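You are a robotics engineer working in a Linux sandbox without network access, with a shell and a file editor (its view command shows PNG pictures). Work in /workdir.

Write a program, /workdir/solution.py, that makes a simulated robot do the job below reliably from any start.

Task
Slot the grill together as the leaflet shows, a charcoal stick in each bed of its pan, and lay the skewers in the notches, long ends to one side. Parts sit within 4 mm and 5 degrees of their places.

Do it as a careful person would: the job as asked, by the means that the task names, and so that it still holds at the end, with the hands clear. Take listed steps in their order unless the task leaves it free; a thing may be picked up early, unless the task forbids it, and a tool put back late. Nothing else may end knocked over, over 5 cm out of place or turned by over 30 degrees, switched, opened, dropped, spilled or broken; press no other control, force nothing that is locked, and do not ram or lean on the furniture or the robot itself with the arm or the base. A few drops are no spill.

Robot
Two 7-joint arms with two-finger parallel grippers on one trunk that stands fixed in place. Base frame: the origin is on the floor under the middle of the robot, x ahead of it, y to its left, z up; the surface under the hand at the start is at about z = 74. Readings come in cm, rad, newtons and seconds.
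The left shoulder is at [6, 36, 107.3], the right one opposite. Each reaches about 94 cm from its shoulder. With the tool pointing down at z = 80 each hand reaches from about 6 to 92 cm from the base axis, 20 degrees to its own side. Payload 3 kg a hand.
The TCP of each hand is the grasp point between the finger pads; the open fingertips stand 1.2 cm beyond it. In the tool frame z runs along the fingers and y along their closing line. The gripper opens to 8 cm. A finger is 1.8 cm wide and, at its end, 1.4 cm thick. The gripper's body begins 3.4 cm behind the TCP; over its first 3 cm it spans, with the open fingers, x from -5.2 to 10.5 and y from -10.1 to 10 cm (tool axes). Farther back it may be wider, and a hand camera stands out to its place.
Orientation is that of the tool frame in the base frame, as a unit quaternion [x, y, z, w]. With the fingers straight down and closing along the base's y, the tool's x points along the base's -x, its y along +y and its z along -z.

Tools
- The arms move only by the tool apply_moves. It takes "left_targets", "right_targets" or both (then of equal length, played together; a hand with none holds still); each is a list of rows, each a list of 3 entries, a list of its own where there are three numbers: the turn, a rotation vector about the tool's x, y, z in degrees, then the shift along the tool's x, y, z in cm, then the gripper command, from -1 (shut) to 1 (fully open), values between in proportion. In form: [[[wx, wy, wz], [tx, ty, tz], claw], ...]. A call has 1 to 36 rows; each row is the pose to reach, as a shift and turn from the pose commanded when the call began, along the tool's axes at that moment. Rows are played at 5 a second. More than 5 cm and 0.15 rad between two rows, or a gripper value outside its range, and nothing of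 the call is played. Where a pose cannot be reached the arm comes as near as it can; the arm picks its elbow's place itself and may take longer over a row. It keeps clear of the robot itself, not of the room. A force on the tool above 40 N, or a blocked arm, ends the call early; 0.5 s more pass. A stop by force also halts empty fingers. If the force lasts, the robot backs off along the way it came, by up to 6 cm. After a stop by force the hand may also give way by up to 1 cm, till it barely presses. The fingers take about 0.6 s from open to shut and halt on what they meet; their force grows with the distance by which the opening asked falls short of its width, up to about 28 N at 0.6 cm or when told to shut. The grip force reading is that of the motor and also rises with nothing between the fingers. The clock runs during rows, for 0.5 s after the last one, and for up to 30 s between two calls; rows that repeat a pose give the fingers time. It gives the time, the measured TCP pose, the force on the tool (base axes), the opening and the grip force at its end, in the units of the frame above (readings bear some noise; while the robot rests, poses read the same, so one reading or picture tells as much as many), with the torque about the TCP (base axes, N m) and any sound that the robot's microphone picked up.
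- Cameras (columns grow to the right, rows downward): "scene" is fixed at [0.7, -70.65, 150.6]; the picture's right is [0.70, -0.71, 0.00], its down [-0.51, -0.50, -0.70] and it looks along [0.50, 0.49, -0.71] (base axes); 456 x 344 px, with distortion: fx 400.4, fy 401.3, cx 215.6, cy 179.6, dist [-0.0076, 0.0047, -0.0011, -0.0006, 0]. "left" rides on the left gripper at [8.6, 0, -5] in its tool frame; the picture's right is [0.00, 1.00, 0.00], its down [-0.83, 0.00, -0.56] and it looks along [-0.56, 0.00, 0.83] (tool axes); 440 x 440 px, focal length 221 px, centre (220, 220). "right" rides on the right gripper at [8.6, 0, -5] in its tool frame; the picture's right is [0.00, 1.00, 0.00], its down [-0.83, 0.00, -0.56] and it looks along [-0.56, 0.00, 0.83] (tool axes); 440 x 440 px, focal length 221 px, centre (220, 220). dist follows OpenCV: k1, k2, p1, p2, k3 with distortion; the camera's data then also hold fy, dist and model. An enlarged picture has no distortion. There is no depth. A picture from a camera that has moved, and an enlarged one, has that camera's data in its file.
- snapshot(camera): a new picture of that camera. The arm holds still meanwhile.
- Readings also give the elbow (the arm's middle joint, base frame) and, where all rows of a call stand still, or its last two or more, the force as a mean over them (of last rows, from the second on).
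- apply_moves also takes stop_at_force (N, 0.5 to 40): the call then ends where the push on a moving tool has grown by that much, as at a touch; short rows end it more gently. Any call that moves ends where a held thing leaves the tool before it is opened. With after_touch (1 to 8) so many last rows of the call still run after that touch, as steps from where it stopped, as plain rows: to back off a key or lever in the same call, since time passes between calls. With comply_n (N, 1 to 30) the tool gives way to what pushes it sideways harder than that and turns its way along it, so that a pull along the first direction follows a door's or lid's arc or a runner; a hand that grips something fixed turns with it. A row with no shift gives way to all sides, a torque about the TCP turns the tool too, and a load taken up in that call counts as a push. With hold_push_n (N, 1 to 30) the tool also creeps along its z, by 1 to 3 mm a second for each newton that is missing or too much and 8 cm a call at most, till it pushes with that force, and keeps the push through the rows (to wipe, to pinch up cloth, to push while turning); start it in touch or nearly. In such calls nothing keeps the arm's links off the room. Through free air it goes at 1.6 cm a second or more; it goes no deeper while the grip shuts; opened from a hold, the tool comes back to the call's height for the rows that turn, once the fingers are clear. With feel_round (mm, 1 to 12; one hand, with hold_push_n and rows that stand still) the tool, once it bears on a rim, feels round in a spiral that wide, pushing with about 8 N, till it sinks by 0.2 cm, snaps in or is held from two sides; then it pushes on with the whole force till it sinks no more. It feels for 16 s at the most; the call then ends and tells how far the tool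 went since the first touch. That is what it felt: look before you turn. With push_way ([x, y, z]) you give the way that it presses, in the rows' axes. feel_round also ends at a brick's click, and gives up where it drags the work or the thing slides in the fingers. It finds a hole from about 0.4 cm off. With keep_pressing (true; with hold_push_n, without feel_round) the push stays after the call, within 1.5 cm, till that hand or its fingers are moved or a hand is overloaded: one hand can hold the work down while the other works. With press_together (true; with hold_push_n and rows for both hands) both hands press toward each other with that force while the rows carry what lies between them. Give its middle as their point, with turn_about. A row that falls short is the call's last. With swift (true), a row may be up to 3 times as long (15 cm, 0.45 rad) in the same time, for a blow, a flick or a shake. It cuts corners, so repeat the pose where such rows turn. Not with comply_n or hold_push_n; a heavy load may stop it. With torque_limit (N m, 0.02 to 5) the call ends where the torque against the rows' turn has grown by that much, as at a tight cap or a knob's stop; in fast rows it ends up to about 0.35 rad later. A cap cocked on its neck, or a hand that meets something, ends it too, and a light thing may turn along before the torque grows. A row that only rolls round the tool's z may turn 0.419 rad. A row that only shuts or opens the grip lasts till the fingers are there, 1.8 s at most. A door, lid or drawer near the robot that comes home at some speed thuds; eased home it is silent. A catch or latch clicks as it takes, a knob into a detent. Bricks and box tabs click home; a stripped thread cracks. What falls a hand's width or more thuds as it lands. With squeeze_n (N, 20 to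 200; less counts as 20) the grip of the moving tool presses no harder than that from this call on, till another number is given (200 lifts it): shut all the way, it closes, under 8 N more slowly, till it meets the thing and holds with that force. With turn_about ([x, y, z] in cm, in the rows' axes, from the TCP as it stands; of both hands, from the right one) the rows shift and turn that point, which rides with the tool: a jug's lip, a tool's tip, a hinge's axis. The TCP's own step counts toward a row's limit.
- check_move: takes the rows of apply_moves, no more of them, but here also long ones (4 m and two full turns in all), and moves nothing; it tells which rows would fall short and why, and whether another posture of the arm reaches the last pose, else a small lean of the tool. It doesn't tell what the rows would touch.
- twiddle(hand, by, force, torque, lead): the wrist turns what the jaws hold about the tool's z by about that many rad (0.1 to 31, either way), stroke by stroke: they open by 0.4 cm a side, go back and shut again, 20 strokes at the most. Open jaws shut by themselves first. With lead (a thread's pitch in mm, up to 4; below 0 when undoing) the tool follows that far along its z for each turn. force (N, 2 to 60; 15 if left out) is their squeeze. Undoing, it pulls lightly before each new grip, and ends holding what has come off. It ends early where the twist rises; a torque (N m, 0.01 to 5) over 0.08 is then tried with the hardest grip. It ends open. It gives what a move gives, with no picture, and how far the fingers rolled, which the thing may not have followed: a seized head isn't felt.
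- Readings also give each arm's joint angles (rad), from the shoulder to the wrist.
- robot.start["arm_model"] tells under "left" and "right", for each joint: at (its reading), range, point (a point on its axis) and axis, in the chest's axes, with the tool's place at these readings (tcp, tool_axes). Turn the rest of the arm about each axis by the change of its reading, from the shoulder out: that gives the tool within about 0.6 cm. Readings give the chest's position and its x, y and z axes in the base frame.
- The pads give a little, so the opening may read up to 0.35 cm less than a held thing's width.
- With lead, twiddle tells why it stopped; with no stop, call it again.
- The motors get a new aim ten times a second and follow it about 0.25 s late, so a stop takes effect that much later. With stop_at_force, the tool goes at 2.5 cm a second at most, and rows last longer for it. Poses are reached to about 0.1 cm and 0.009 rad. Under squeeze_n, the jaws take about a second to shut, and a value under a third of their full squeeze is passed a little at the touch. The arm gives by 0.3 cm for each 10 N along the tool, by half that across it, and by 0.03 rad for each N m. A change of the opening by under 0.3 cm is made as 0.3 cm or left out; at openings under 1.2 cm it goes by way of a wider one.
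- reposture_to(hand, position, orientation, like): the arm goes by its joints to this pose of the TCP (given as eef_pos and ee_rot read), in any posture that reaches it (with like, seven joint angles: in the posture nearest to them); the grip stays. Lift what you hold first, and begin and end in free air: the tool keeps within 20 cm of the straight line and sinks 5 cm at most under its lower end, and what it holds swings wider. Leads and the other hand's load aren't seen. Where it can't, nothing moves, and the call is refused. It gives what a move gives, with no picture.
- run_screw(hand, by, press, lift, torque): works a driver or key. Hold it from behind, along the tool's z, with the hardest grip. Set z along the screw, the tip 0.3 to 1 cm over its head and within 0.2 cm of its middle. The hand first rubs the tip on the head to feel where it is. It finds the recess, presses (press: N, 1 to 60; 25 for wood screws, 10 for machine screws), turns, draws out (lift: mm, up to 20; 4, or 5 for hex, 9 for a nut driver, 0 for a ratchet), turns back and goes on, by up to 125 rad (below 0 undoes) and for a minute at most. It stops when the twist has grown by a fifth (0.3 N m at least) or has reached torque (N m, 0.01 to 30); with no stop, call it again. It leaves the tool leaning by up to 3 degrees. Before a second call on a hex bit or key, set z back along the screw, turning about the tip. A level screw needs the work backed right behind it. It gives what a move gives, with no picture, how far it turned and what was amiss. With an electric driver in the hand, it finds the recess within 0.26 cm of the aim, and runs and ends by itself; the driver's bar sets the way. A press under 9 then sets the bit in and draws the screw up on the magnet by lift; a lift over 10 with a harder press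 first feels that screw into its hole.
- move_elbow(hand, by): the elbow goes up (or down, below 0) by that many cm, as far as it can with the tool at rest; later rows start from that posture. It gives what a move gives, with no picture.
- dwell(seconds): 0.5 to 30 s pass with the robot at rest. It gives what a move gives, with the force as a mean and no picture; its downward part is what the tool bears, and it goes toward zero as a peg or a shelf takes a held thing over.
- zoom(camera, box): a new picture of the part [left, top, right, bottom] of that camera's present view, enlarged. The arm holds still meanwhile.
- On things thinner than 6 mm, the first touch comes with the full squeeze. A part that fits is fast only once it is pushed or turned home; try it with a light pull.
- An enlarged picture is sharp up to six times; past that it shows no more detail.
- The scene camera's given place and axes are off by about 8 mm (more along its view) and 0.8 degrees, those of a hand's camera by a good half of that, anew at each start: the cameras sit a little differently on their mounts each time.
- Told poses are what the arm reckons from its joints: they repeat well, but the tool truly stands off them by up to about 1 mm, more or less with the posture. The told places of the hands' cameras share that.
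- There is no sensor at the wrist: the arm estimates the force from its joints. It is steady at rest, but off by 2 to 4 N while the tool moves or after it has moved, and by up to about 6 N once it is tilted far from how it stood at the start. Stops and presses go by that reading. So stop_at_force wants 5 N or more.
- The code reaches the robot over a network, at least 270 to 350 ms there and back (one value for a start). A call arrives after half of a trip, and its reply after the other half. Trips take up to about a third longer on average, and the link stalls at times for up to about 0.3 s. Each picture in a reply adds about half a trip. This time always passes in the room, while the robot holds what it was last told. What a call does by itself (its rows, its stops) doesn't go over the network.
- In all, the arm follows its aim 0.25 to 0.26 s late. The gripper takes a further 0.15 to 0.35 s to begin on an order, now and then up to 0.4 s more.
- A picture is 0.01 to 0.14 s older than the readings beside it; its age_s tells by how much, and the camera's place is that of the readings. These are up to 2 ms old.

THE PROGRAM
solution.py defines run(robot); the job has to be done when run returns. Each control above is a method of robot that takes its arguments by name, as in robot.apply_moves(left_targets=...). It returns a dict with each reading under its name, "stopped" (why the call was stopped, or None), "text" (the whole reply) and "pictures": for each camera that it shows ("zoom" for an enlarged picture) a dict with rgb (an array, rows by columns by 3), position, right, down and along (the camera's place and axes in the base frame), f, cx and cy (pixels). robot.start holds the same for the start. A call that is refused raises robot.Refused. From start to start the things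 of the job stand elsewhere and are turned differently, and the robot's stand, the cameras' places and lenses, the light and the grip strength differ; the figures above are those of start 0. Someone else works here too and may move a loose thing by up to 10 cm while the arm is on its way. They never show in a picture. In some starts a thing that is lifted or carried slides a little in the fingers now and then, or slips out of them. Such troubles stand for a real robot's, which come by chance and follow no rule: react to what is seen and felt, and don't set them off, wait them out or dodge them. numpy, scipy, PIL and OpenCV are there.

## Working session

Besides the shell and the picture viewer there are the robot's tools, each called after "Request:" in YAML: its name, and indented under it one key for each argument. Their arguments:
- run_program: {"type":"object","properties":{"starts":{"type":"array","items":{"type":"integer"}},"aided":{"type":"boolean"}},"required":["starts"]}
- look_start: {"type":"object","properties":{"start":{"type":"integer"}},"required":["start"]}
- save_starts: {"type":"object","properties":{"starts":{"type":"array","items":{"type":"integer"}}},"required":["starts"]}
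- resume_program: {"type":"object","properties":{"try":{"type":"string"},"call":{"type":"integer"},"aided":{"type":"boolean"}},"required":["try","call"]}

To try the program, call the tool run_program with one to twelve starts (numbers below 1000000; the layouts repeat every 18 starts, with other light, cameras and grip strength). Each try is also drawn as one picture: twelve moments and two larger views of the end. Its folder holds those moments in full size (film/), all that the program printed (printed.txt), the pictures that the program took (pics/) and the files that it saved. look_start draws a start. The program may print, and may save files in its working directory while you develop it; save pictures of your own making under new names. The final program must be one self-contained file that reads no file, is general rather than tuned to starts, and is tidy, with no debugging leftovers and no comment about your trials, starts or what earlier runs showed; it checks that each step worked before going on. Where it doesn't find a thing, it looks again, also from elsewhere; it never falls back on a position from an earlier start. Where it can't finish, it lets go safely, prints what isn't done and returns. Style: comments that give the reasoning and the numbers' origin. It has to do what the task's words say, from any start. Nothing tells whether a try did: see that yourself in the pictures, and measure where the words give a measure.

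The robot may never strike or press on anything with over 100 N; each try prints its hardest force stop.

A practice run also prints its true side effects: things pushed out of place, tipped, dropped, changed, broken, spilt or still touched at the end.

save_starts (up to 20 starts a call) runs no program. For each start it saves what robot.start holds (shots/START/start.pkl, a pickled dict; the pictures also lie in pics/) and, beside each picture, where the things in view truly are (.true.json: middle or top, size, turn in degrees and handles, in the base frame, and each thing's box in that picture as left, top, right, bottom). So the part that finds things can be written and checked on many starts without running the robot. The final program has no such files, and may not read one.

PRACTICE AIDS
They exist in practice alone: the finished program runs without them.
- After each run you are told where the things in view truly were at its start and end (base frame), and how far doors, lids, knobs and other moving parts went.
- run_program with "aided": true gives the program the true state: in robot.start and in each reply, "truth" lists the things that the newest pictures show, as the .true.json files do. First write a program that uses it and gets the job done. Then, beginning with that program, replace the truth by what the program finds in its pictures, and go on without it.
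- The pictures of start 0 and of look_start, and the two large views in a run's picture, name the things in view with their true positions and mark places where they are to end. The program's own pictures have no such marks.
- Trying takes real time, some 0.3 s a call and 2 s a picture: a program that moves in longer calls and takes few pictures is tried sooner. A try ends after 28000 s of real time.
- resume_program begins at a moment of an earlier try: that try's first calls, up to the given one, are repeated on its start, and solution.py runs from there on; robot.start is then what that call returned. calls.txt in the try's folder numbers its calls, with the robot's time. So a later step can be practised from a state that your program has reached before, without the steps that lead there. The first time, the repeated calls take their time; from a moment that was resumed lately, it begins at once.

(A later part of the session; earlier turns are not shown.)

```bash
cd /workdir; cat src/e_arm.py src/f_plan.py
```

```text
# ---------------------------------------------------------------- the arms

# The left arm's links from its wrist's middle, with x toward the hand, level, and toward the
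# elbow. y runs inward along the wrist's hinge, to the side from which the forearm holds it.
WRIST_LINK = box((0, 9), 4.6, 4.6)
WRIST = box(5, (-4.8, 13), 5)
FOREARM = join([box((0, 24), (3, 13), 4.5, turn(y=-12)), box((22, 44), 6, (-11, 6), turn(y=-12))])


class Arm:
    """One arm with its gripper and its camera. pose is where its tool stands."""

    def __init__(self, robot, side):
        self.robot, self.side = robot, side
        self.outward = 1 if side == "left" else -1
        self.shoulder = np.array([6, 36 * self.outward, 107.3])
        self.mount, self.wood = CAMERA_MOUNT, None
        # What it holds, by which grip, and the tool's pose and the thing's parent as it was taken.
        self.held = self.grip = self.origin = None
        self.pose = self.read(robot.start)
        self.gap = 8

    def read(self, reply):
        """Notes the opening and the joint angles in a reply, and returns the tool's pose in it."""
        self.opening, self.angles = reply[f"{self.side}_opening"], reply[f"{self.side}_joint angles"]
        pose = shift(*reply[f"{self.side}_eef_pos"])
        pose[:3, :3] = Rotation.from_quat(reply[f"{self.side}_ee_rot"]).as_matrix()
        return pose

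    def joints(self, poses):
        """Wrist and elbow for these tool poses, the elbow being up.

        By the arm's model, the wrist lies 20.7 behind the TCP and 8.8 beside the tool's axis, and
        the upper arm and the forearm are 32.66 and 39.28 long.
        """
        axis, back = poses[..., :3, 2], self.shoulder - poses[..., :3, 3]
        wrist = poses[..., :3, 3] - 20.7 * axis + 8.8 * unit(back - axis * dot(back, axis)[..., None])
        span = norm(wrist - self.shoulder, axis=-1, keepdims=True)
        ahead = (wrist - self.shoulder) / span
        along = np.minimum((span ** 2 + 32.66 ** 2 - 39.28 ** 2) / (2 * span), 32.66)
        rise = np.sqrt(np.maximum(32.66 ** 2 - along ** 2, 0))
        return wrist, self.shoulder + along * ahead + rise * unit(UP - ahead * ahead[..., 2:])

    def polar(self, poses):
        """Poses as azimuth, radius and height from the shoulder, the tool's tilt about the radius
        and across it, and its twist. Straight lines in these keep the wrist in its range."""
        offset = poses[..., :3, 3] - self.shoulder
        local = spin(-heading(offset)) @ poses @ DOWN
        axis = local[..., :3, 2]
        tilt = unit(np.cross(UP, axis)) * np.degrees(np.arccos(np.clip(axis[..., 2:], -1, 1)))
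        twist = heading((steps_to_poses(np.concatenate([0 * tilt, -tilt], -1)) @ local)[..., :3, 0])
        # The last joint turns by 164 degrees either way from a twist of 45 degrees inward.
        middle = -45 * self.outward
        return np.stack([heading(offset), norm(offset[..., :2], axis=-1), offset[..., 2],
                         tilt[..., 0], tilt[..., 1], (twist - middle + 180) % 360 - 180 + middle], -1)

    def from_polar(self, polar):
        return (shift(*self.shoulder) @ spin(polar[..., 0])
                @ steps_to_poses(polar[..., [1, 1, 2, 3, 4, 4]] * [1, 0, 1, 1, 1, 0])
                @ spin(polar[..., 5]) @ DOWN)

    def between(self, start, end, shares):
        first, last = self.polar(np.array([start, end]))
        return self.from_polar(first + np.multiply.outer(shares, last - first))

    def strain(self, poses):
        """0 for poses in easy reach, rising toward the arm's limits, and infinite past them."""
        wrist, elbow = self.joints(poses)
        span, polar = norm(wrist - self.shoulder, axis=-1), self.polar(poses)
        bend = np.degrees(np.arccos(np.clip(dot(unit(wrist - elbow), poses[..., :3, 2]), -1, 1)))
        twist = abs(polar[..., 5] + 45 * self.outward) + abs(polar[..., 3])
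        # The joints' ranges let the wrist come 21.3 to 71.9 from the shoulder.
        # Far across the chest, the arm would get in the way of the other one.
        room = np.stack([(71.6 - span) / 1.5, (span - 22.5) / 3, (bend - 10) / 15, (156 - twist) / 15,
                         (72 + polar[..., 0] * self.outward) / 15])
        return np.where(room < 0, np.inf, np.maximum(1 - room, 0) ** 2).sum(0)

    def solid(self, poses, gap, loaded=True):
        """The arm at all of these poses, with what it holds."""
        poses = np.reshape(poses, (-1, 4, 4))
        wrist, elbow = self.joints(poses)
        load = self.held.local @ self.held.shape.solid if self.held and loaded else join([])
        hinge = np.cross(poses[:, :3, 2], wrist - elbow)
        mirror = np.diag([1, self.outward, 1, 1])
        to_hand = (poses @ shift(z=-20.7))[:, :3, 3] - wrist
        return join([swept(poses, join([hand_solid(gap), box(4.5, 4.5, (-26, -10)), load])),
                     swept(frames(wrist, to_hand, np.cross(poses[:, :3, 2], to_hand)), WRIST_LINK),
                     swept(frames(wrist, np.cross(hinge, UP), hinge), mirror @ WRIST),
                     swept(frames(wrist, elbow - wrist, hinge), mirror @ FOREARM)])

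    def play(self, poses, **options):
        rows = [[step[3:].tolist(), step[:3].tolist(), self.gap / 4 - 1]
                for step in (step_between(self.pose, pose) for pose in poses)]
        try:
            reply = self.robot.apply_moves(**{f"{self.side}_targets": rows}, **options)
        except self.robot.Refused as refusal:
            raise Trouble(f"the {self.side} arm refused a move ({refusal})") from refusal
        measured = self.read(reply)
        # The readings scatter by more than the arm misses its aim, so the aim is kept if it is near.
        self.pose = poses[-1] if close(poses[-1], measured, 0.15, 0.5) else measured
        return reply["stopped"]

    def move(self, goal, gently=False):
        """Goes to the goal, easing in and out. A gentle move ends at a touch; returns whether the
        tool got there, which any other move has to."""
        stride, swing = (0.6, 2) if gently else (4.5, 8)
        probe = self.between(self.pose, goal, np.linspace(0, 1, 21))
        steps = np.array([step_between(*pair) for pair in zip(probe, probe[1:])])
        effort = 20 * max(norm(steps[:, :3], axis=1).max() / stride,
                          norm(steps[:, 3:], axis=1).max() / swing)
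        calls = int(effort / 21) + 1
        # The eased profile peaks at 1.5 times its mean speed.
        shares = np.linspace(0, 1, int(1.5 * effort / calls) + 4)[1:]
        shares = shares ** 2 * (3 - 2 * shares)
        start = self.pose
        for call in range(calls):
            # The force reading is off by up to 4 N in motion; twice that is a real touch.
            stopped = self.play(self.between(start, goal, (call + shares) / calls),
                                **({"stop_at_force": 8} if gently else {}))
            if stopped:
                break
        if self.lost_hold():
            raise Trouble(f"the {self.held.shape.name} slipped out of the fingers")
        if gently:
            return close(self.pose, goal, 0.35, 2)
        if stopped or not close(self.pose, goal, 1, 4):
            raise Trouble(f"the {self.side} arm did not get where it was sent")
        return True

    def lost_hold(self):
        return self.held and self.opening < self.grip.width / 2

    def set_gap(self, gap, **options):
        self.gap = gap
        self.play([self.pose] * 2, **options)

    def reposture(self):
        """Takes the posture that is nearest to the one of the start, with the tool where it is."""
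        try:
            self.pose = self.read(self.robot.reposture_to(
                hand=self.side, position=self.pose[:3, 3].tolist(),
                orientation=Rotation.from_matrix(self.pose[:3, :3]).as_quat().tolist(),
                like=list(self.robot.start[f"{self.side}_joint angles"])))
        except self.robot.Refused as refusal:
            print(f"The {self.side} arm keeps its posture ({refusal}).")

    def picture(self, window=None):
        if window is None:
            return self.robot.snapshot(camera=self.side)["pictures"][self.side]
        return self.robot.zoom(camera=self.side, box=list(map(float, window)))["pictures"]["zoom"]

    def look(self, in_the_way=join([]), at=None):
        """A view through the hand's camera, enlarged round the points at, if any."""
        window = None
        if at is not None:
            local = carry(inv(self.pose @ self.mount), at)
            pixels = 220 + 221 * local[:, :2] / local[:, 2:]
            half = min(220, np.ptp(pixels, axis=0).max() / 2 + 15)
            middle = np.clip((pixels.min(0) + pixels.max(0)) / 2, half, 440 - half)
            window = np.r_[middle - half, middle + half]
        picture = self.picture(window)
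        camera = shift(*picture["position"])
        camera[:3, :3] = Rotation.from_matrix(
            np.transpose([picture["right"], picture["down"], picture["along"]])).as_matrix()
        self.pose = camera @ inv(CAMERA_MOUNT)
        fingers_and_palm = self.pose @ hand_solid(self.opening)[:7]
        return View(picture, self.pose @ self.mount, join([fingers_and_palm, in_the_way]), self.wood)

    def calibrate(self):
        """Finds the camera's true mount from pictures of the open and the shut fingers."""
        pictures = []
        for gap, windows in ((0, [(130, 260, 310, 440)]),
                             (8, [(0, 260, 180, 440), (260, 260, 440, 440)])):
            self.set_gap(gap)
            pictures += [(self.picture(window), self.opening) for window in windows]
        mount, support = true_mount(pictures)
        if support > 0.7:
            self.mount = mount

    def camera_at(self, x, y, z, yaw, pitch):
        """The tool pose that puts the camera there; y and yaw count toward this arm's side."""
        return (shift(x, y * self.outward, z) @ turn(z=yaw * self.outward) @ DOWN @ turn(y=pitch)
                @ shift(*-CAMERA_MOUNT[:3, 3]))


# ---------------------------------------------------------------- planning

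# pick and hold are the tool's pose in the thing's frame as the fingers come and once they are shut.
# gap is the opening on the way, width the opening on the thing, cost how awkward the grip is.
Grip = namedtuple("Grip", "pick hold gap width cost")
Plan = namedtuple("Plan", "cost arm thing grip target")


def release_gap(grip):
    """Just enough to let go: in the pan's outer beds the fingers have no more room."""
    return max(grip.width + 0.5, 1.5)


def release_pose(thing, target):
    """Where the tool lets go of what it holds: a skewer 2 mm up, so that it is never pressed."""
    return shift(z=0.2 if thing.shape is SKEWER else 0.03) @ target @ inv(thing.local)


def on_grill(tool):
    """Whether a tool that lets go in this pose does so on the grill, not on the table."""
    return tool[2, 3] > TABLE + 6


def grips(shape, spots, gap, width, back=0, pitches=(), rolls=(), skews=(), flipped=0):
    """Grips at spots, each (frame with y along the closing line, cost), with the TCP that far back.

    The hand may pitch about the closing line. It may also come rolled about a round thing or
    skewed to a light one, which then turns into line as the fingers shut.
    """
    found = []
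    for (spot, cost), flip, pitch, roll, skew in itertools.product(
            spots, (0, 1), *([0, *both(*angles)] for angles in (pitches, rolls, skews))):
        tool = turn(z=180 * flip) @ DOWN @ turn(y=pitch) @ shift(z=-back)
        if clearance(spot @ tool @ hand_solid(gap)[6:], shape.solid) > 0.15:
            found.append(Grip(spot @ turn(z=skew) @ turn(x=roll) @ tool, spot @ tool,
                              min(8, gap + abs(skew) * width / 60), width,
                              cost + flip * flipped + abs(pitch) / 8 + abs(roll) / 6 + abs(skew) / 5))
    return found


STALK_SPOTS = [(shift(6.3), 0), (shift(7.5), 0.7), (shift(9), 2.5), (shift(11), 5),
               (shift(-5.1) @ turn(z=180), 4)]
GRIPS = {
    # By a slotted block, across it.
    BASE: grips(BASE, [(shift(x, 0, 3.1) @ turn(z=90), 0) for x in SLOTS], 5.2, 3.6),
    # Plates by their faces, over their middle of mass and as deep as the palm allows.
    END_PLATE: grips(END_PLATE, [(shift(z=7), 0), (shift(z=7.3), 1)], 1.8, 0.28, pitches=(5, 10)),
    SIDE_PLATE: grips(SIDE_PLATE, [(shift(z=5.4), 0), (shift(z=6), 1)], 1.8, 0.28, pitches=(5, 10)),
    # By a long wall, with the fingertips just over the middle ridge.
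    PAN: grips(PAN, [(shift(0, y, z), cost) for y in both(3.85) for z, cost in ((2.5, 0), (2.7, 1))],
               2, 0.28, pitches=(5, 10)),
    # By its sides, in a bed with a narrow opening; or, only to lay it down elsewhere, by its ends.
    STICK: grips(STICK, [(shift(x), abs(x)) for x in (0, 1.1, -1.1, 2.2, -2.2)], 5.2, 3.3, 0.62,
                 pitches=(8, 16, 23, 28, 33, 40), skews=(12, 25, 35))
    + grips(STICK, [(shift(), 3)], 3.8, 3.3, 0.62, pitches=(8, 16))
    + grips(STICK, [(shift(x), 7) for x in (0, 2.2, -2.2)], 5.2, 3.3, 0.7, pitches=(28, 33, 40),
            rolls=(10,), skews=(12,))
    + grips(STICK, [(shift(y=y) @ turn(z=90), 2 + abs(y)) for y in (0, 0.8, -0.8)], 8, 6.5, 0.4,
            pitches=(10, 20, 30, 40)),
    # By the stalk, since the meat would keep a dent; best with the meat under the camera.
    # The more the hand is rolled, the shallower and narrower it has to grip to stay off the table.
    SKEWER: [grip for gap, back, rolls, extra in
             ((2.6, 0.5, (8,), 0), (1.7, 0.7, (8, 16), 1.5), (1.6, 0.82, (20,), 3))
             for grip in grips(SKEWER, [(spot, cost + extra) for spot, cost in STALK_SPOTS], gap, 0.7,
                               back, pitches=(8, 16, 25), rolls=rolls, skews=(15,), flipped=3)],
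}
# From 8 cm short of a grip, the thing is in the middle of the hand camera's picture.
STAND_OFF = shift(z=-8)
# The room that a moving arm keeps; the survey's errors are a few mm.
MARGIN = 2
# Rather than follow a plan that costs over EASY, the thing is laid down and taken anew.
EASY, HARD = 7, 30
PAN_PLACE = shift(z=6.5)


def leaflet_steps(long_ends, pan=PAN_PLACE):
    """The parts in the leaflet's order, each with its places in the frame of the grill's base.

    The slots' floor is 1.6 high. The end plates' cut-outs are 7 above that and take the pan's tabs
    (2.1 above its bottom); their slits are 7.5 above it and meet those of the side plates (2.5).
    """
    return [(END_PLATE, [shift(x, 0, 1.6) @ turn(z=90) for x in SLOTS]),
            (PAN, [PAN_PLACE]),
            (STICK, [pan @ shift(x, 0, 1.9) @ turn(z=90) for x in BEDS]),
            (SIDE_PLATE, [shift(0, y, 6.6) for y in SLITS]),
            (SKEWER, [shift(x, 0, 13.64) @ turn(z=90 * long_ends) for x in NOTCHES])]


def either_way(shape, pose):
    """The poses in which the shape fills the same place."""
    return pose @ spin([0] if shape is SKEWER else [0, 180])


def targets(shape, stand, places):
    """The poses that fill these places of a grill whose base has the pose stand."""
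    return join(either_way(shape, stand @ place) for place in places)


class Planner:
    """Chooses grips, free spots, viewpoints and paths that are in reach and touch nothing."""

    def __init__(self, world, arms):
        self.world, self.arms = world, arms

    def crowding(self, arm, pose, gap, thing, support, reserved):
        """The cost of the hand's way to a grip or a release: it may come close to the table and
        to what supports the thing, and should keep away from all else."""
        solid = arm.solid(pose @ np.array([shift(z=-back) for back in (0, 2, 4, 6, 8)]), gap, False)
        # The fingertips are rounded, so the corners of their boxes may overlap things a little.
        near = [other.solid for other in support if other is not thing]
        play = clearance(solid, join([TABLE_SOLID, *near]))
        if play < -0.08:
            return np.inf
        room = clearance(solid, join([self.world.solid(thing, *support), reserved]))
        return 4 * max(1.2 - room, 0) ** 2 + 20 * max(0.05 - play, 0) if room > 0.25 else np.inf

    def taking(self, arm, thing, grip, reserved=join([])):
        on_board = self.world.all(TRAY) if self.world.floor(thing.pose[None, :3, 3]) > TABLE else []
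        support = self.world.group(thing.parent) if thing.parent else on_board
        # A thing that the fingers turn into line needs the room to swing.
        turned = thing.pose @ grip.pick @ inv(grip.hold)
        if abs(turned[:3, 0] @ thing.pose[:3, 1]) > 0.1 and clearance(
                turned @ thing.shape.solid, self.world.solid(thing, *on_board)) < 0.5:
            return np.inf
        return self.crowding(arm, thing.pose @ grip.pick, grip.gap, thing, support, reserved)

    def reaching(self, arm, drops):
        return arm.strain(drops) + arm.strain(shift(z=7) @ drops)

    def leaving(self, arm, thing, grip, drop):
        support = self.world.group(self.world.base) if on_grill(drop) else []
        # A place is not free while a like part lies amiss in it.
        like = join(other.solid for other in support if other.shape is thing.shape and other is not thing)
        if clearance(drop @ inv(grip.hold) @ thing.shape.solid, like) < 0:
            return np.inf
        return self.crowding(arm, drop, release_gap(grip), thing, support, join([]))

    def options(self, things):
        """(cost, arm, thing, grip) for the grips on these things, the cheapest first. A grip that
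        has failed on a thing costs more each time."""
        options = []
        for thing, arm in itertools.product(things, self.arms):
            if arm.held is thing:
                options.append((arm.grip.cost, arm, thing, arm.grip._replace(hold=inv(thing.local))))
            elif not isinstance(thing.parent, Arm):
                choice = GRIPS[thing.shape]
                picks = thing.pose @ stack(grip.pick for grip in choice)
                strains = arm.strain(picks) + arm.strain(picks @ STAND_OFF)
                options += [(grip.cost + strain + 1.5 * thing.failed.count(id(grip)), arm, thing, grip)
                            for grip, strain in zip(choice, strains)]
        return sorted(options, key=lambda option: option[0])

    def plan(self, things, goals, costs=0, limit=HARD, reserved=join([])):
        """The cheapest way, under limit, to bring one of these like things to one of the goals
        (with their own costs) in one grip; or None."""
        best = None
        for cost, arm, thing, grip in self.options(things) if len(goals) else []:
            if cost + np.min(costs) >= limit:
                break
            drops = goals @ grip.hold
            # Other things being equal, the way is short and the wrist turns little.
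            way = arm.polar(drops) - arm.polar(thing.pose @ grip.pick)
            totals = cost + costs + self.reaching(arm, drops) + abs(way) @ [2, 2, 0, 0, 0, 1] / 1000
            if totals.min() < limit and arm.held is not thing:
                totals += self.taking(arm, thing, grip, reserved)
            for k in np.argsort(totals)[:20]:
                if totals[k] < limit:
                    total = totals[k] + self.leaving(arm, thing, grip, drops[k])
                    if total < limit:
                        best, limit = Plan(total, arm, thing, grip, goals[k]), total
        return best

    def easiest(self, thing, limit, reserved=join([])):
        """The cost of the easiest grip on a thing, or limit if that is less."""
        for cost, arm, _, grip in self.options([thing]):
            if cost < limit:
                limit = min(limit, cost + self.taking(arm, thing, grip, reserved))
        return limit

    def walled_in(self, thing, reserved):
        """Whether a thing will be much harder to take once the reserved room is built up."""
        limit = max(self.easiest(thing, HARD) + 2, 4)
        return limit < HARD and self.easiest(thing, limit, reserved) == limit

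    def free_spots(self, thing, reserved):
        """Poses in which a thing could lie on the table, each with a cost for want of room."""
        others = join([self.world.solid(thing), reserved])
        spots, costs = [], []
        for place in lattice(np.arange(30, 85, 3), np.arange(-51, 52, 3), TABLE + thing.shape.rest):
            inside = self.world.inside_table(place)
            if inside > 1 and clearance(box(1, 1, 1, shift(*place)), others) > 2:
                for spot in shift(*place) @ spin(np.arange(0, 360, 30)):
                    room = clearance(spot @ thing.shape.solid, others)
                    if room > 2:
                        spots.append(spot)
                        costs.append(5 - room + max(5 - inside, 0) / 4)
        return stack(spots), np.array(costs)

    def detour(self, thing, goals, reserved):
        """A plan that lays a thing on a free spot from which it can be brought to a target."""
        spots, costs = self.free_spots(thing, reserved)
        # Only spots count from which an arm that gets to the target can take the thing plainly.
        choice = sorted(GRIPS[thing.shape], key=lambda grip: grip.cost)
        drops = swept(goals, stack(grip.hold for grip in choice if grip.cost < 3))
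        costs = costs + norm(spots[:, :3, 3] - thing.pose[:3, 3], axis=1) / 30 + np.min(
            [arm.strain(spots @ choice[0].hold) + self.reaching(arm, drops).min() for arm in self.arms], 0)
        for _ in range(12):
            chosen = np.argsort(costs)[:400]
            plan = self.plan([thing], spots[chosen], costs[chosen])
            if not plan:
                break
            laid = Thing(thing.shape, plan.target)
            if (self.plan([laid], goals, limit=EASY, reserved=reserved)
                    and not self.walled_in(laid, reserved)):
                return plan
            costs[norm(spots[:, :3, 3] - plan.target[:3, 3], axis=1) < 5] += 1.5
        return None

    def serves(self, arm, shape, place):
        """Whether the arm easily gets such a part to that place. Plates cannot be laid down for
        the other hand to take, so it has to reach one of them, too."""
        easy = [grip for grip in GRIPS[shape] if grip.cost < 1.1]
        strains = self.reaching(arm, swept(either_way(shape, place), stack(grip.hold for grip in easy)))
        if shape in PLATES:
            plates = stack(plate.pose for plate in self.world.all(shape))
            strains += arm.strain(swept(plates, stack(grip.pick for grip in easy))).min(initial=np.inf)
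        return strains.min() < 1

    def workable(self, base_pose):
        return all(any(self.serves(arm, shape, base_pose @ place) for arm in self.arms)
                   for shape, places in leaflet_steps(self.long_ends(base_pose)) for place in places)

    def long_ends(self, base_pose):
        """The side of the base (along its y) that faces the arm nearest to the skewers."""
        skewers = np.mean([skewer.pose[:3, 3] for skewer in self.world.all(SKEWER)] or [UP], 0)
        arm = min(self.arms, key=lambda arm: norm(arm.shoulder - skewers))
        return 1 if (arm.shoulder - base_pose[:3, 3]) @ base_pose[:3, 1] > 0 else -1

    def better_stands(self, base):
        """Poses close to the base's own in which all of the grill is in reach, with their costs."""
        others, own = self.world.solid(base), self.world.lying(BASE, base.pose)
        changes = lattice(np.arange(-15, 16, 1.5), np.arange(-15, 16, 1.5), np.arange(-90, 91, 10))
        # Its ends go 0.25 cm for each degree.
        costs = norm(changes * [1, 1, 0.25], axis=1) / 3
        found = []
        for k in np.argsort(costs):
            pose = shift(*changes[k, :2]) @ own @ turn(z=changes[k, 2])
            room = clearance(pose @ BASE.solid, others)
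            ends = carry(pose, lattice(both(13), both(6), 0))
            if room > 1 and min(map(self.world.inside_table, ends)) > 0 and self.workable(pose):
                found.append((pose, costs[k] + max(3 - room, 0)))
                if len(found) == 20:
                    break
        return stack(pose for pose, _ in found), np.array([cost for _, cost in found])

    def obstacles(self, arm):
        other, = (each for each in self.arms if each is not arm)
        return join([TABLE_SOLID, self.world.solid(), other.solid(other.pose, other.gap)])

    def clear_of_all(self, arm, pose):
        """The pose raised till the arm and its load are free by the margin."""
        obstacles = self.obstacles(arm)
        return next((raised for raised in (shift(z=rise) @ pose for rise in np.arange(2, 12, 0.5))
                     if clearance(arm.solid(raised, arm.gap), obstacles) >= MARGIN), shift(z=12) @ pose)

    def within_reach(self, arm, pose, height):
        """The pose at that height, drawn in or pushed out as far as the arm's reach asks."""
        polar = arm.polar(pose)
        polar[2] = height - arm.shoulder[2]
        poses = arm.from_polar(polar + np.outer([0, *both(*range(1, 16))], np.eye(6)[1]))
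        return poses[np.isfinite(arm.strain(poses)).argmax()]

    def path(self, arm, goal, lowest):
        """Waypoints up, across at the lowest clear height from lowest on, and down to the goal;
        none if there is no clear way."""
        obstacles = self.obstacles(arm)
        room = min(MARGIN, clearance(arm.solid([arm.pose, goal], arm.gap), obstacles)) - 0.3
        for height in np.arange(max(lowest, min(arm.pose[2, 3], goal[2, 3])), 124, 2.5):
            tops = [self.within_reach(arm, end, max(height, end[2, 3])) for end in (arm.pose, goal)]
            points = [arm.pose, *tops, goal]
            legs = [arm.between(*pair, np.linspace(0, 1, count))
                    for pair, count in zip(zip(points, points[1:]), (8, 40, 8))]
            if all(clearance(arm.solid(leg, arm.gap), obstacles) >= room for leg in legs):
                return [end for start, end in zip(points, points[1:-1])
                        if not close(start, end, 0.3, 1) and not close(end, goal, 0.3, 1)] + [goal]
        return []

    def viewpoint(self, arm, thing, pose):
        """A pose from which the arm's camera has a free, slanting view of a part's long side."""
        obstacles, middle = self.obstacles(arm), (pose @ shift(z=6))[:3, 3]
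        other, = (each for each in self.arms if each is not arm)
        points = carry(pose, thing.shape.edges[::8, :3])
        angles = lattice(np.arange(0, 360, 10), (28, 36, 45), (26, 32, 38, 44))
        # The camera looks 34 degrees off the fingers; the part is to be 4 below the picture's middle.
        poses = np.array([shift(*middle) @ turn(z=azimuth) @ turn(y=elevation) @ shift(-distance)
                          @ turn(y=-elevation) @ DOWN @ turn(y=elevation - 52)
                          @ shift(*-CAMERA_MOUNT[:3, 3]) for azimuth, elevation, distance in angles])
        eyes = (poses @ arm.mount)[:, :3, 3]
        facing = abs(unit(eyes - middle) @ pose[:3, 1])
        costs = arm.strain(poses) + 4 * (1 - facing) + angles[:, 2] / 30
        best, limit = None, 8
        for k in np.argsort(costs):
            if costs[k] >= limit:
                break
            solid = arm.solid(poses[k], arm.gap)
            if (clearance(solid, obstacles) > 3
                    and clearance(solid, other.solid([other.pose, shift(z=-8) @ other.pose], 8)) > 4):
                cost = costs[k] + 5 * hidden(points, eyes[k], obstacles).mean()
                if cost < limit and self.path(arm, poses[k], 0):
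                    best, limit = poses[k], cost
        if best is None:
            raise Trouble(f"no place to see the {thing.shape.name} from")
        return best
```

```bash
cd /workdir; cat src/g_job.py
```

```text
# ---------------------------------------------------------------- the job

# Camera stations for each arm (x, y toward its side, z, yaw, pitch). From the first round the
# cameras see all that the arms reach; the second looks behind what stands in their way.
PARK = 27, 66, 114, -45, 5
UPRIGHT = 44, 30, 117, 0, 15
ROUNDS = [[UPRIGHT, (64, 28, 117, 0, 15), (52, 2, 117, 0, 20), PARK],
          [(55, 55, 115, -40, 25), (68, 40, 114, -80, 25), (62, 12, 115, 70, 25),
           (38, 15, 115, 0, 30), PARK]]
# How a part may have slid in the fingers: in their plane, hardly out of it. The pan's figure
# takes in the difference between the arms, since only the other hand's camera guides it.
IN_HAND = {**dict.fromkeys(PLATES, [0.5, 0.06, 0.4, 0.7, 3, 0.7]), PAN: [0.5, 0.2, 0.4, 0.7, 3, 0.7],
           **dict.fromkeys(SMALL, [0.17, 0.06, 0.13, 0.3, 1.2, 0.3])}


class Job:
    def __init__(self, robot):
        self.arms = [Arm(robot, side) for side in ("left", "right")]
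        self.world = World()
        self.planner = Planner(self.world, self.arms)
        self.stands = None

    def other(self, arm):
        return self.arms[arm is self.arms[0]]

    def travel(self, arm, goal):
        # An empty hand passes over the height of the finished grill, in case things were moved.
        far = not arm.held and not close(arm.pose, goal, 6, 30)
        points = self.planner.path(arm, goal, TABLE + 18 * far)
        if not points:
            raise Trouble(f"the {arm.side} arm has no free way")
        for point in points:
            arm.move(point)

    def park(self, arm):
        if not close(arm.pose, arm.camera_at(*PARK), 1, 5):
            self.travel(arm, arm.camera_at(*PARK))

    def send(self, arm, goal):
        self.park(self.other(arm))
        self.travel(arm, goal)

    def unwind(self, arm):
        """The shoulder's first and third joint wind up against each other whenever the upper arm
        passes the upright. There, high over the table, they unwind with the tool at rest."""
        if abs(arm.angles[2]) > 0.8:
            self.send(arm, arm.camera_at(*UPRIGHT))
            arm.reposture()

    def look(self, arm, at=None):
        other = self.other(arm)
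        hand = other.pose @ hand_solid(other.opening)
        return arm.look(join([hand, other.solid(other.pose, other.opening, False)[len(hand):]]), at)

    def survey(self, thorough=False):
        self.stands, views = None, []
        for stations in ROUNDS:
            for arm in self.arms:
                self.unwind(arm)
                own = []
                for station in stations:
                    self.send(arm, arm.camera_at(*station))
                    if not arm.held:
                        arm.gap = 8
                        if arm.mount is CAMERA_MOUNT:
                            arm.calibrate()
                    own.append(self.look(arm))
                    if arm.held:
                        own[-1].hand = join([own[-1].hand, arm.held.solid])
                if arm.wood is None:
                    arm.wood = wood_colour(own)
                for view in own:
                    view.wood = arm.wood
                views += own
            if self.world.take_stock(views) and not thorough:
                break

    def steps(self):
        """The leaflet's steps for the grill as it stands: the first skewer tells the long ends'
        side, and the beds are where the pan is, which has 3 mm of play along its length."""
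        base = self.world.base
        parts = {thing.shape: thing.local for thing in self.world.riders(base)[::-1]}
        long_ends = np.sign(parts[SKEWER][1, 0]) if SKEWER in parts else self.planner.long_ends(base.pose)
        return leaflet_steps(long_ends, parts.get(PAN, PAN_PLACE))

    def fills(self, thing, place):
        """Whether a thing sits in a place of the grill: 4 mm and 5 degrees, less what is unsure."""
        return thing.parent is self.world.base and any(
            close(pose, thing.local, 0.35, 4.5) for pose in either_way(thing.shape, place))

    def state(self):
        """For each step: the shape, its open places, and the things of it that fill none."""
        for shape, places in self.steps():
            things = self.world.all(shape)
            yield (shape, [place for place in places if not any(self.fills(t, place) for t in things)],
                   [t for t in things if not any(self.fills(t, place) for place in places)])

    def grill_to_come(self, stand, shape):
        """The room that a grill on this stand will have taken by the end of this shape's step."""
        solids = [stand @ BASE.solid]
        for part, places in self.steps():
            solids.append(swept(stand @ stack(places), part.solid))
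            if part is shape:
                return join(solids)

    def detour(self, thing, stand, places):
        return self.planner.detour(thing, targets(thing.shape, stand, places),
                                   self.grill_to_come(stand, thing.shape))

    def shifting(self, base):
        """A plan that brings the bare base to where all of the grill is in reach, if it is not."""
        stands_well = not (base.parent or base.askew) and self.planner.workable(base.pose)
        if stands_well or self.world.riders(base):
            return None
        plan = self.planner.plan([base], *(self.stands or self.planner.better_stands(base)))
        # Later plans keep to this stand, since other things may be cleared out of its way first.
        self.stands = plan and (plan.target[None], 0)
        return plan

    def next_plan(self):
        """What to move next, or None when all places are filled."""
        base, planner = self.world.base, self.planner
        if base is None:
            raise Trouble("the base is not to be seen")
        to_do = [step for step in self.state() if step[1]]
        if not to_do:
            return None
        shifting = self.shifting(base)
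        stand = shifting.target if shifting else base.pose
        held = [arm.held for arm in self.arms if arm.held]
        # What the growing grill would wall in is laid aside while the hand still gets at it.
        for shape, places, things in to_do[1:]:
            for thing in things if shape not in PLATES else []:
                if thing in held or not held and planner.walled_in(thing, self.grill_to_come(stand, shape)):
                    plan = self.detour(thing, stand, places)
                    if plan:
                        return plan
        if shifting:
            return shifting
        shape, places, things = to_do[0]
        # A part in a hand comes first, then one that lies amiss on the grill.
        things = ([thing for thing in things if thing in held]
                  or [thing for thing in things if thing.parent is base] or things)
        if not things:
            raise Trouble(f"no {shape.name} is to be seen")
        # The farthest place gets the first choice among the parts; one on the grill takes the nearest.
        middle = np.mean([thing.pose[:3, 3] for thing in things], 0)
        places.sort(key=lambda place: norm((stand @ place)[:3, 3] - middle),
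                    reverse=things[0].parent is not base)
        plans = itertools.chain(
            (planner.plan(things, targets(shape, stand, [place]), limit=EASY) for place in places),
            (self.detour(thing, stand, places) for thing in things if shape not in PLATES),
            (planner.plan(things, targets(shape, stand, [place])) for place in places))
        plan = next(filter(None, plans), None)
        if not plan:
            raise Trouble(f"there is no way to get a {shape.name} to its place")
        return plan

    def face(self, arm, thing, pose):
        """Brings an empty hand's camera before the long side that a part has at this pose."""
        arm.gap = 8
        self.travel(arm, self.planner.viewpoint(arm, thing, pose))

    def close_up(self, arm, thing):
        return self.look(arm, carry(thing.pose, thing.shape.corners * 1.3 - [0, 0, 2]))

    def pick(self, arm, thing, grip):
        """Takes a thing after a close look. Returns False if the plan has to be made anew."""
        spread = thing.spread
        thing.failed.append(id(grip))
        self.unwind(arm)
        if thing.shape not in SMALL:
            self.unwind(self.other(arm))
        if thing.shape in PLATES:
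            # From over its grip the camera sees a plate edge on, so it first looks at its face.
            self.park(self.other(arm))
            self.face(arm, thing, thing.pose)
            views = [self.close_up(arm, thing)]
            self.world.measure(thing.parent, views, spread)
            self.world.measure(thing, views, [0.3, 0.1, 0.1, 1, 0.5, 0.5])
            spread = [0.05, 0.25, 0.05, 1, 0.1, 1]
        arm.gap = grip.gap
        self.send(arm, thing.pose @ grip.pick @ STAND_OFF)
        # A small thing is looked at once more from just above, since it may have been moved.
        for short in (3, 0) if thing.shape in SMALL else (0,):
            self.world.measure(thing, [self.look(arm)], spread)
            goal = thing.pose @ grip.pick
            if not np.isfinite(self.planner.taking(arm, thing, grip) + arm.strain(goal)):
                arm.move(self.planner.clear_of_all(arm, arm.pose))
                return False
            back = (inv(goal) @ arm.pose)[2, 3]
            arm.move(goal @ shift(z=back))
            if not arm.move(goal @ shift(z=-short), gently=True):
                raise Trouble(f"the hand met something on its way to the {thing.shape.name}")
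        # The gripper's full squeeze can crush a stalk; 20 N is its least.
        arm.set_gap(0, squeeze_n=20 if thing.shape in SMALL else 200)
        if not -0.12 - 0.15 * grip.width < arm.opening - grip.width < 0.22:
            arm.set_gap(grip.gap)
            raise Trouble(f"the fingers missed the {thing.shape.name}")
        # A stick that has rolled in the fingers is 3 mm narrower, and would roll again in its bed.
        rolled = thing.shape is STICK and arm.opening < grip.width - 0.17
        thing.failed = []
        arm.held, arm.origin = thing, (arm.pose, thing.parent)
        arm.grip = grip._replace(cost=EASY if rolled else 0)
        thing.parent, thing.local = arm, inv(grip.hold)
        arm.move(self.planner.clear_of_all(arm, arm.pose))
        return not rolled

    def watch(self, arm, thing):
        """The other hand's view of a part at the grill, brought into line with the grill as it
        was last measured, which cancels the difference between the two arms."""
        base, view = self.world.base, self.close_up(self.other(arm), thing)
        seen = self.world.expect(base, [view], [0.2, 0.2, 0.1, 0.1, 0.1, 0.3])
        view.camera = base.pose @ inv(seen) @ view.camera
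        return view

    def find_grill(self, arm, view):
        """Measures the grill under a held part. The pan hides it from the hand that holds it, and
        a stick has to meet the pan, wherever in its play that sits."""
        world, shape = self.world, arm.held.shape
        if shape is STICK:
            pan, = world.all(PAN)
            world.base.pose = world.expect(pan, [view], lying_spread(PAN)) @ inv(pan.local)
        else:
            views = [self.look(self.other(arm)) if shape is PAN else view]
            world.measure(world.base, views, lying_spread(BASE))

    def find_load(self, arm, view):
        """Measures how a part sits in the fingers."""
        thing = arm.held
        pose = self.world.expect(thing, [view], IN_HAND[thing.shape])
        # The skewers differ in girth, which spoils so close a fit: only a clear slide counts.
        if thing.shape is not SKEWER:
            thing.pose = pose
        elif not close(pose, thing.pose, 2, 12):
            raise Trouble("the skewer has slid in the fingers")

    def seat(self, arm, target):
        """Sets the held part into its place in the grill, and measures how it sits there. A large
        part is watched by the other hand, since its own camera sees it edge on."""
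        thing, base = arm.held, self.world.base
        place, watched = inv(base.pose) @ target, thing.shape not in SMALL
        self.send(arm, self.planner.clear_of_all(arm, target @ inv(thing.local)))
        if watched:
            self.face(self.other(arm), thing, target)
        for _ in range(3):
            view = self.look(arm)
            self.find_grill(arm, view)
            self.find_load(arm, self.watch(arm, thing) if watched else view)
            target = base.pose @ place
            goal = release_pose(thing, target)
            above = shift(z=arm.pose[2, 3] - goal[2, 3]) @ goal
            arm.move(above)
            if arm.move(goal, gently=True):
                if watched:
                    self.find_load(arm, self.watch(arm, thing))
                if not watched or close(thing.pose, target, 0.4, 3):
                    break
            arm.move(above)
        else:
            raise Trouble(f"the {thing.shape.name} does not go home")
        self.let_go(arm, base)
        thing.local = place
        views = [self.watch(arm, thing) if watched else self.look(arm)]
        # A small part in its seat has its height from that; only one that is amiss may lie higher.
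        self.world.measure(thing, views, SETTLED if watched else lying_spread(thing.shape))
        if not self.fills(thing, place):
            self.world.measure(thing, views, SETTLED)
        elif thing.shape in PLATES:
            # Its slot holds a plate more exactly than the camera measures it.
            thing.local = place

    def set_down(self, arm, goal, parent=None):
        """Lowers the hand to the goal, or till its load touches, and lets go. It comes from high
        enough for a load that hangs from the fingers."""
        self.send(arm, self.planner.clear_of_all(arm, shift(z=5) @ goal))
        arm.move(goal, gently=True)
        self.let_go(arm, parent)

    def put_back(self, arm):
        """Returns the load to where it was taken. Off the grill it may catch on something and
        drop the rest of the way, so it is left to the survey to find it."""
        thing = arm.held
        self.set_down(arm, *arm.origin)
        if thing.parent is not self.world.base:
            self.world.lose(thing)

    def put(self, arm, target):
        thing, goal = arm.held, release_pose(arm.held, target)
        if on_grill(goal):
            self.seat(arm, target)
        else:
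            self.set_down(arm, goal)
            self.world.measure(thing, [self.look(arm)], lying_spread(thing.shape))

    def let_go(self, arm, parent):
        arm.held.attach(parent)
        arm.held = None
        arm.set_gap(release_gap(arm.grip))
        arm.move(arm.pose @ STAND_OFF)

    def back_off(self):
        """Brings the hands clear of the work, and notes whether they still hold what they did."""
        for arm in self.arms:
            if arm.held:
                arm.set_gap(0)
            if arm.lost_hold():
                self.world.lose(arm.held)
                arm.held = None
            if arm.pose[2, 3] < TABLE + 22:
                arm.move(self.planner.clear_of_all(arm, arm.pose))

    def work(self):
        """Moves part after part. It surveys the table first, after any trouble, and to check the
        result, and it gives up after five troubles in a row or four moves for each part."""
        troubles = moves = 0
        while troubles < 5 and moves < 64:
            try:
                self.back_off()
                for arm in self.arms:
                    # A load is not carried about for a survey, but a plate goes back into its
                    # holder only at need. If putting it back has failed, the survey comes first.
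                    if arm.held and troubles in ((3,) if arm.held.shape in PLATES else (1, 3)):
                        self.put_back(arm)
                self.survey(thorough=troubles > 1)
                surveyed = moves
                while moves < 64 and (plan := self.next_plan()):
                    moves += 1
                    if plan.arm.held or self.pick(plan.arm, plan.thing, plan.grip):
                        self.put(plan.arm, plan.target)
                        troubles = 0
                if moves == surveyed:
                    return
            except Trouble as trouble:
                print(f"Trouble: {trouble}.")
                troubles += 1

    def finish(self):
        """Leaves the hands empty and out of the way, and tells what is not done."""
        try:
            self.back_off()
            for arm in self.arms:
                if arm.held:
                    self.put_back(arm)
                self.park(arm)
        except Trouble as trouble:
            print(f"The hands are not clear: {trouble}.")
        if self.world.base is None:
            print("Not done: the grill's base was not found.")
            return
        undone = [f"{len(places)} x {shape.name}" for shape, places, _ in self.state() if places]
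        print(f"Not done: {', '.join(undone)}." if undone else "The grill is built and laid.")


def run(robot):
    job = Job(robot)
    try:
        job.work()
    finally:
        job.finish()
```

```bash
cd /workdir; cat dev/core.py; cat dev/st.py; cat dev/wrap.py; cat dev/lg.sh; ls; ls tries 2>/dev/null | tail -20
```

```text
import os; os.environ["OPENBLAS_NUM_THREADS"]="1"
import glob,pickle,json,sys,os,time
for _f in sorted(glob.glob('/workdir/src/[a-z]_*.py')): exec(compile(open(_f).read(),_f,'exec'))
from PIL import Image

np.set_printoptions(precision=2,suppress=True,linewidth=170)
def loadsv(k):
    return {e[0]:e for e in pickle.load(open(glob.glob(f'/workdir/runs/00[89]_start{k}/pics.pkl')[0],'rb'))}
def told(P):
    T=np.eye(4); u,_,vt=np.linalg.svd(np.array([P['right'],P['down'],P['along']]).T); T[:3,:3]=u@vt; T[:3,3]=P['position']; return T
def svviews(k,tags=('A','B','C','D'),hs='lr'):
    M=pickle.load(open('/workdir/dev/mounts.pkl','rb')); L=loadsv(k); V={}
    for h in hs:
        for t in tags:
            P=L[t+h][2]; tool=told(P)@inv(CAMERA_MOUNT)
            V[t+h]=View(P,tool@M[k,h],tool@hand_solid(0 if t=='B' else 8)[:7] if 'hand_solid' in globals() else join([]))
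    return V
def ortho(v,T,xr,yr,res,step=1,gamma=.7):
    xs=np.arange(xr[0],xr[1],res); ys=np.arange(yr[1],yr[0],-res)
    X=np.stack([*np.meshgrid(xs,ys),np.zeros((len(ys),len(xs)))],-1)
    uv=v.project(carry(T,X.reshape(-1,3))).reshape(len(ys),len(xs),2).astype(np.float32)
    im=cv2.remap(v.rgb,uv,None,cv2.INTER_CUBIC)
    im=(255*(np.clip(im,0,255)/255.)**gamma).astype(np.uint8); ov=im.copy()
    if step:
        gx=np.arange(np.ceil(xr[0]/step)*step,xr[1],step); gy=np.arange(np.ceil(yr[0]/step)*step,yr[1],step)
        for x in gx: u=int(round((x-xr[0])/res)); cv2.line(ov,(u,0),(u,im.shape[0]),(0,255,255),1)
        for y in gy: w=int(round((yr[1]-y)/res)); cv2.line(ov,(0,w),(im.shape[1],w),(0,255,255),1)
        im=cv2.addWeighted(im,.75,ov,.25,0)
        for x in gx: cv2.putText(im,'%g'%round(x,2),(int(round((x-xr[0])/res))+2,12),0,.35,(255,0,255),1)
        for y in gy: cv2.putText(im,'%g'%round(y,2),(2,int(round((yr[1]-y)/res))-2),0,.35,(255,0,255),1)
    return im
def truth(k):
    out=[]
    for l in open('/workdir/dev/tab.txt').read().split('== start ')[k+1].split('\n')[1:]:
        import re
        m=re.match(r'\s+([a-z ]+) (\[.*?\]) (\[.*?\]) (\S+) (\S+)',l)
        if m: out.append((m[1],np.array(eval(m[2])),float(m[4])))
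    return out
def save(ims,cols,f='/workdir/pics/a.png'):
    h=max(i.shape[0] for i in ims); w=max(i.shape[1] for i in ims); W=np.zeros((h*((len(ims)+cols-1)//cols),w*cols,3),np.uint8)
    for k,i in enumerate(ims): W[h*(k//cols):h*(k//cols)+i.shape[0],w*(k%cols):w*(k%cols)+i.shape[1]]=i
    Image.fromarray(W).save(f)
def true_things(k):
    out=[]
    for n,c,y in truth(k):
        if n=='grill base': out.append((BASE,shift(c[0],c[1],74)@turn(z=y)))
        if n=='grill end plate': out.append((END_PLATE,shift(c[0],c[1],74.8)@turn(z=y+90)))
        if n=='notched side plate': out.append((SIDE_PLATE,shift(c[0],c[1],74.8)@turn(z=y)))
        if n=='charcoal pan': out.append((PAN,shift(c[0],c[1],74)@turn(z=y)))
        if n=='charcoal stick': out.append((STICK,shift(*c)@turn(z=y+90)))
        if n=='pork skewer': out.append((SKEWER,shift(*c)@turn(z=y-90)@shift(-3.15)))
    return out
def overlay(v,items,solid=None,k=2,gamma=.7):
    im=cv2.resize((255*(np.clip(v.rgb,0,255)/255.)**gamma).astype(np.uint8),None,fx=k,fy=k,interpolation=cv2.INTER_CUBIC)
    if solid is None: solid=join([p@s.solid for s,p in items])
    for s,p in items:
        if s.edges is None: continue
        for u in v.project(carry(p,v.visible_edges(p,s.edges,solid)[:,:3])): cv2.circle(im,tuple(int(round(((a+.5)*k-.5)*8)) for a in u),6,(0,255,0),-1,cv2.LINE_AA,3)
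    return im
if 'Arm' not in globals():
    class Arm: pass
NOTES=[]
def note(*a): NOTES.append(a)
def svall(k,tags='ABC'):
    V=svviews(k,tags)
    for h in 'lr':
        w=wood_colour([V[t+h] for t in tags])
        for t in tags: V[t+h].wood=w
    return V
def lp(f):
    j=json.load(open(f[:-4]+'.json')); j['rgb']=np.array(Image.open(f).convert('RGB')); return j
SH={s.name:s for s in (BASE,END_PLATE,SIDE_PLATE,PAN,STICK,SKEWER,HOLDER,TRAY,LEAFLET)}
def fits(run): return pickle.load(open('/workdir/runs/%s/fits.pkl'%run,'rb'))
def mkview(d): return View(dict(rgb=d['rgb'],f=d['f'],cx=d['centre'][0]+.5,cy=d['centre'][1]+.5),d['camera'],d['hand'],d['wood'])
def showfit(F,k=2,i=0,pose=None):
    v=mkview(F['views'][i]); s=SH[F['name']]; p=F['pose'] if pose is None else pose
    im=overlay(v,[(s,p)],join([F['others'],p@s.core]),k); cv2.putText(im,'#%d %s %.2f'%(F['n'],F['name'],F['support']),(5,18),0,.6,(255,255,0),2); return im
def find(FS,n,name): return next(F for F in FS if F['n']==n and name in F['name'])
exec(open('/workdir/dev/t7.py').read().rsplit("if __name__=='__main__':",1)[0])
def state(run,n):
    """A Job with the world as the run had it at call n."""
    k=int(run.split('start')[1])%18; J=mk(k); FS=fits(run); F=[f for f in FS if f['n']<=n][-1]
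    J.world.things=[Thing(SH[a],p) for a,p in F['things']]; base=J.world.base; holder=J.world.all(HOLDER)[0]
    for t in J.world.things:
        loc=inv(base.pose)@t.pose
        if t is not base and t.shape not in (TRAY,LEAFLET,HOLDER) and abs(loc[0,3])<15 and abs(loc[1,3])<7 and 1<loc[2,3]<14.5: t.attach(base)
        elif t.shape in PLATES: t.attach(holder)
    for a in J.arms: a.pose=a.camera_at(*PARK)
    return J


# ================================================================ development wrapper
import pickle, time, traceback
np.set_printoptions(precision=2, suppress=True, linewidth=200)
_LOG = []
_STATE = {"t": 0, "n": 0, "truth": None, "file": None}
def _log(*a):
    line = " ".join(str(x) for x in a)
    _LOG.append(line)
    if _STATE["file"]: print("#%d t%.0f" % (_STATE["n"], _STATE["t"]), line, file=_STATE["file"], flush=True)
def _p(pose): return "%s y%.1f" % (pose[:3, 3], heading(pose[:3, 0]))
_NAMES = {"base": "grill base", "end plate": "grill end plate", "side plate": "notched side plate", "pan": "charcoal pan", "charcoal stick": "charcoal stick", "skewer": "pork skewer"}
_MID = {"base": (0, 0, 2), "end plate": (0, 0, 5), "side plate": (0, 0, 3.8), "pan": (0, 0, 1.2), "charcoal stick": (0, 0, 0), "skewer": (3.15, 0, 0)}
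def _err(name, pose):
    T = _STATE["truth"]
    if not T or name not in _NAMES: return ""
    mid = carry(pose, np.array([_MID[name]], float))[0]
    c = [np.array(t.get("middle", t.get("centre", t.get("position", [0, 0, 0]))), float) for t in T if t.get("name") == _NAMES[name]]
    return "err %s" % (mid - min(c, key=lambda x: norm(x - mid))) if c else ""
class _Rec:
    def __init__(s, robot):
        s.r, s.calls, s.start, s.Refused = robot, [], robot.start, robot.Refused
    def __getattr__(s, name):
        def call(**kw):
            r = getattr(s.r, name)(**kw)
            s.calls.append((name, kw, {k: v for k, v in r.items() if k != "pictures" and (k != "truth" or name != "apply_moves")}))
            _STATE["n"] += 1; _STATE["t"] = r.get("time", _STATE["t"])
            if r.get("truth") and r.get("pictures"): _STATE["truth"] = r["truth"]
            if "left_eef_pos" in r: _STATE["last"] = r
            extra = [l for l in r["text"].split("\n") if not l.startswith(("left_", "right_", "chest", "time", "left joints", "right joints", "truth"))]
            if name == "apply_moves" and (r["stopped"] or extra): _log("   REPLY", r["stopped"], [e[:200] for e in extra if e != r["stopped"]])
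            return r
        return call
def _wrap(cls, name, after):
    f = getattr(cls, name)
    def g(s, *a, **k):
        t = time.process_time(); r = f(s, *a, **k); after(s, r, time.process_time() - t, *a, **k); return r
    setattr(cls, name, g)
def _after_play(s, r, dt, poses, **k):
    L = _STATE["last"]; m = s.read(L); d = step_between(poses[-1], m)
    _log("  play", s.side[0], len(poses), _p(poses[-1]), "off %.2f %.1f" % (norm(d[:3]), norm(d[3:])), "op", s.opening, "F", L[s.side + "_contact_force"],
         "elb", (np.array(L[s.side + "_elbow"]) - s.joints(m)[1]).round(0), "gentle" if "stop_at_force" in k else "")
_wrap(Arm, "play", _after_play)
_wrap(World, "fit", lambda s, r, dt, shape, pose, spread, views, others: _log(" fit", shape.name, len(views), _p(r[0]), "step", step_between(pose, r[0]), "sup %.2f" % r[1], _err(shape.name, r[0])))
_FITS, _VIEWS = [], {}
def _keep(s, r, dt, shape, pose, spread, views, others):
    for v in views:
        if not hasattr(v, "kept"): v.kept = dict(rgb=v.rgb.astype(np.uint8), f=v.focal, centre=v.centre, hand=v.hand, wood=v.wood)
    _FITS.append(dict(n=_STATE["n"], name=shape.name, guess=pose, spread=spread, views=[dict(v.kept, camera=v.camera.copy()) for v in views], others=others, pose=r[0], support=r[1], truth=_STATE["truth"],
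        things=[(t.shape.name, t.pose) for t in s.things]))
_wrap(World, "fit", _keep)
_wrap(World, "search", lambda s, r, dt, shape, *a, **k: _log("SEARCH" if k else "search", shape.name, "none" if r[1] is None else "%s up %s merit %.2f %s" % (_p(r[1]), r[1][:3, 2], r[0], _err(shape.name, r[1])), "%.1fs" % dt))
_wrap(Arm, "reposture", lambda s, r, dt: _log("REPOSTURE", s.side, s.angles, _p(s.pose)))
_wrap(Arm, "calibrate", lambda s, r, dt: _log("mount", s.side, step_between(CAMERA_MOUNT, s.mount)))
_wrap(Job, "next_plan", lambda s, r, dt: _log("PLAN", r and "%s %s cost %.1f from %s to %s grip %s" % (r.arm.side, r.thing.shape.name, r.cost, _p(r.thing.pose), _p(r.target), step_between(DOWN, r.grip.pick)), "%.1fs" % dt))
def _tinit(s, *a):
    Exception.__init__(s, *a); _log("TROUBLE", *a); print("#%d" % _STATE["n"], end=" ")
Trouble.__init__ = _tinit
_run = run
def run(robot):
    _STATE["file"] = open("log.txt", "w"); rec = _Rec(robot); t = time.process_time()
    try:
        _run(rec)
    except Exception:
        _log(traceback.format_exc()); print(traceback.format_exc()[-600:])
    finally:
        pickle.dump((robot.start, rec.calls), open("rec.pkl", "wb")); pickle.dump(_FITS, open("fits.pkl", "wb"))
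        print("calls", len(rec.calls), "time %.0f cpu %.0f" % (_STATE["t"], time.process_time() - t))
#!/bin/sh
# lg.sh run from to [all]
f=/workdir/runs/$1/log.txt
awk -v a=$2 -v b=$3 '{n=substr($1,2)+0} n>=a && n<=b' $f | if [ "$4" = all ]; then cat; else grep -v search | awk '!/ play / || /gentle/'; fi | sed -E 's/ +/ /g; s/\[ /[/g; s/ \]/]/g; s/charcoal //; s/ t[0-9]+ / /; s/ elb \[[^]]*\]//; s/-0\. /0 /g; s/ gentle//' | cut -c1-150
__pycache__
dev
pics
runs
shots
solution.py
src
start0
```

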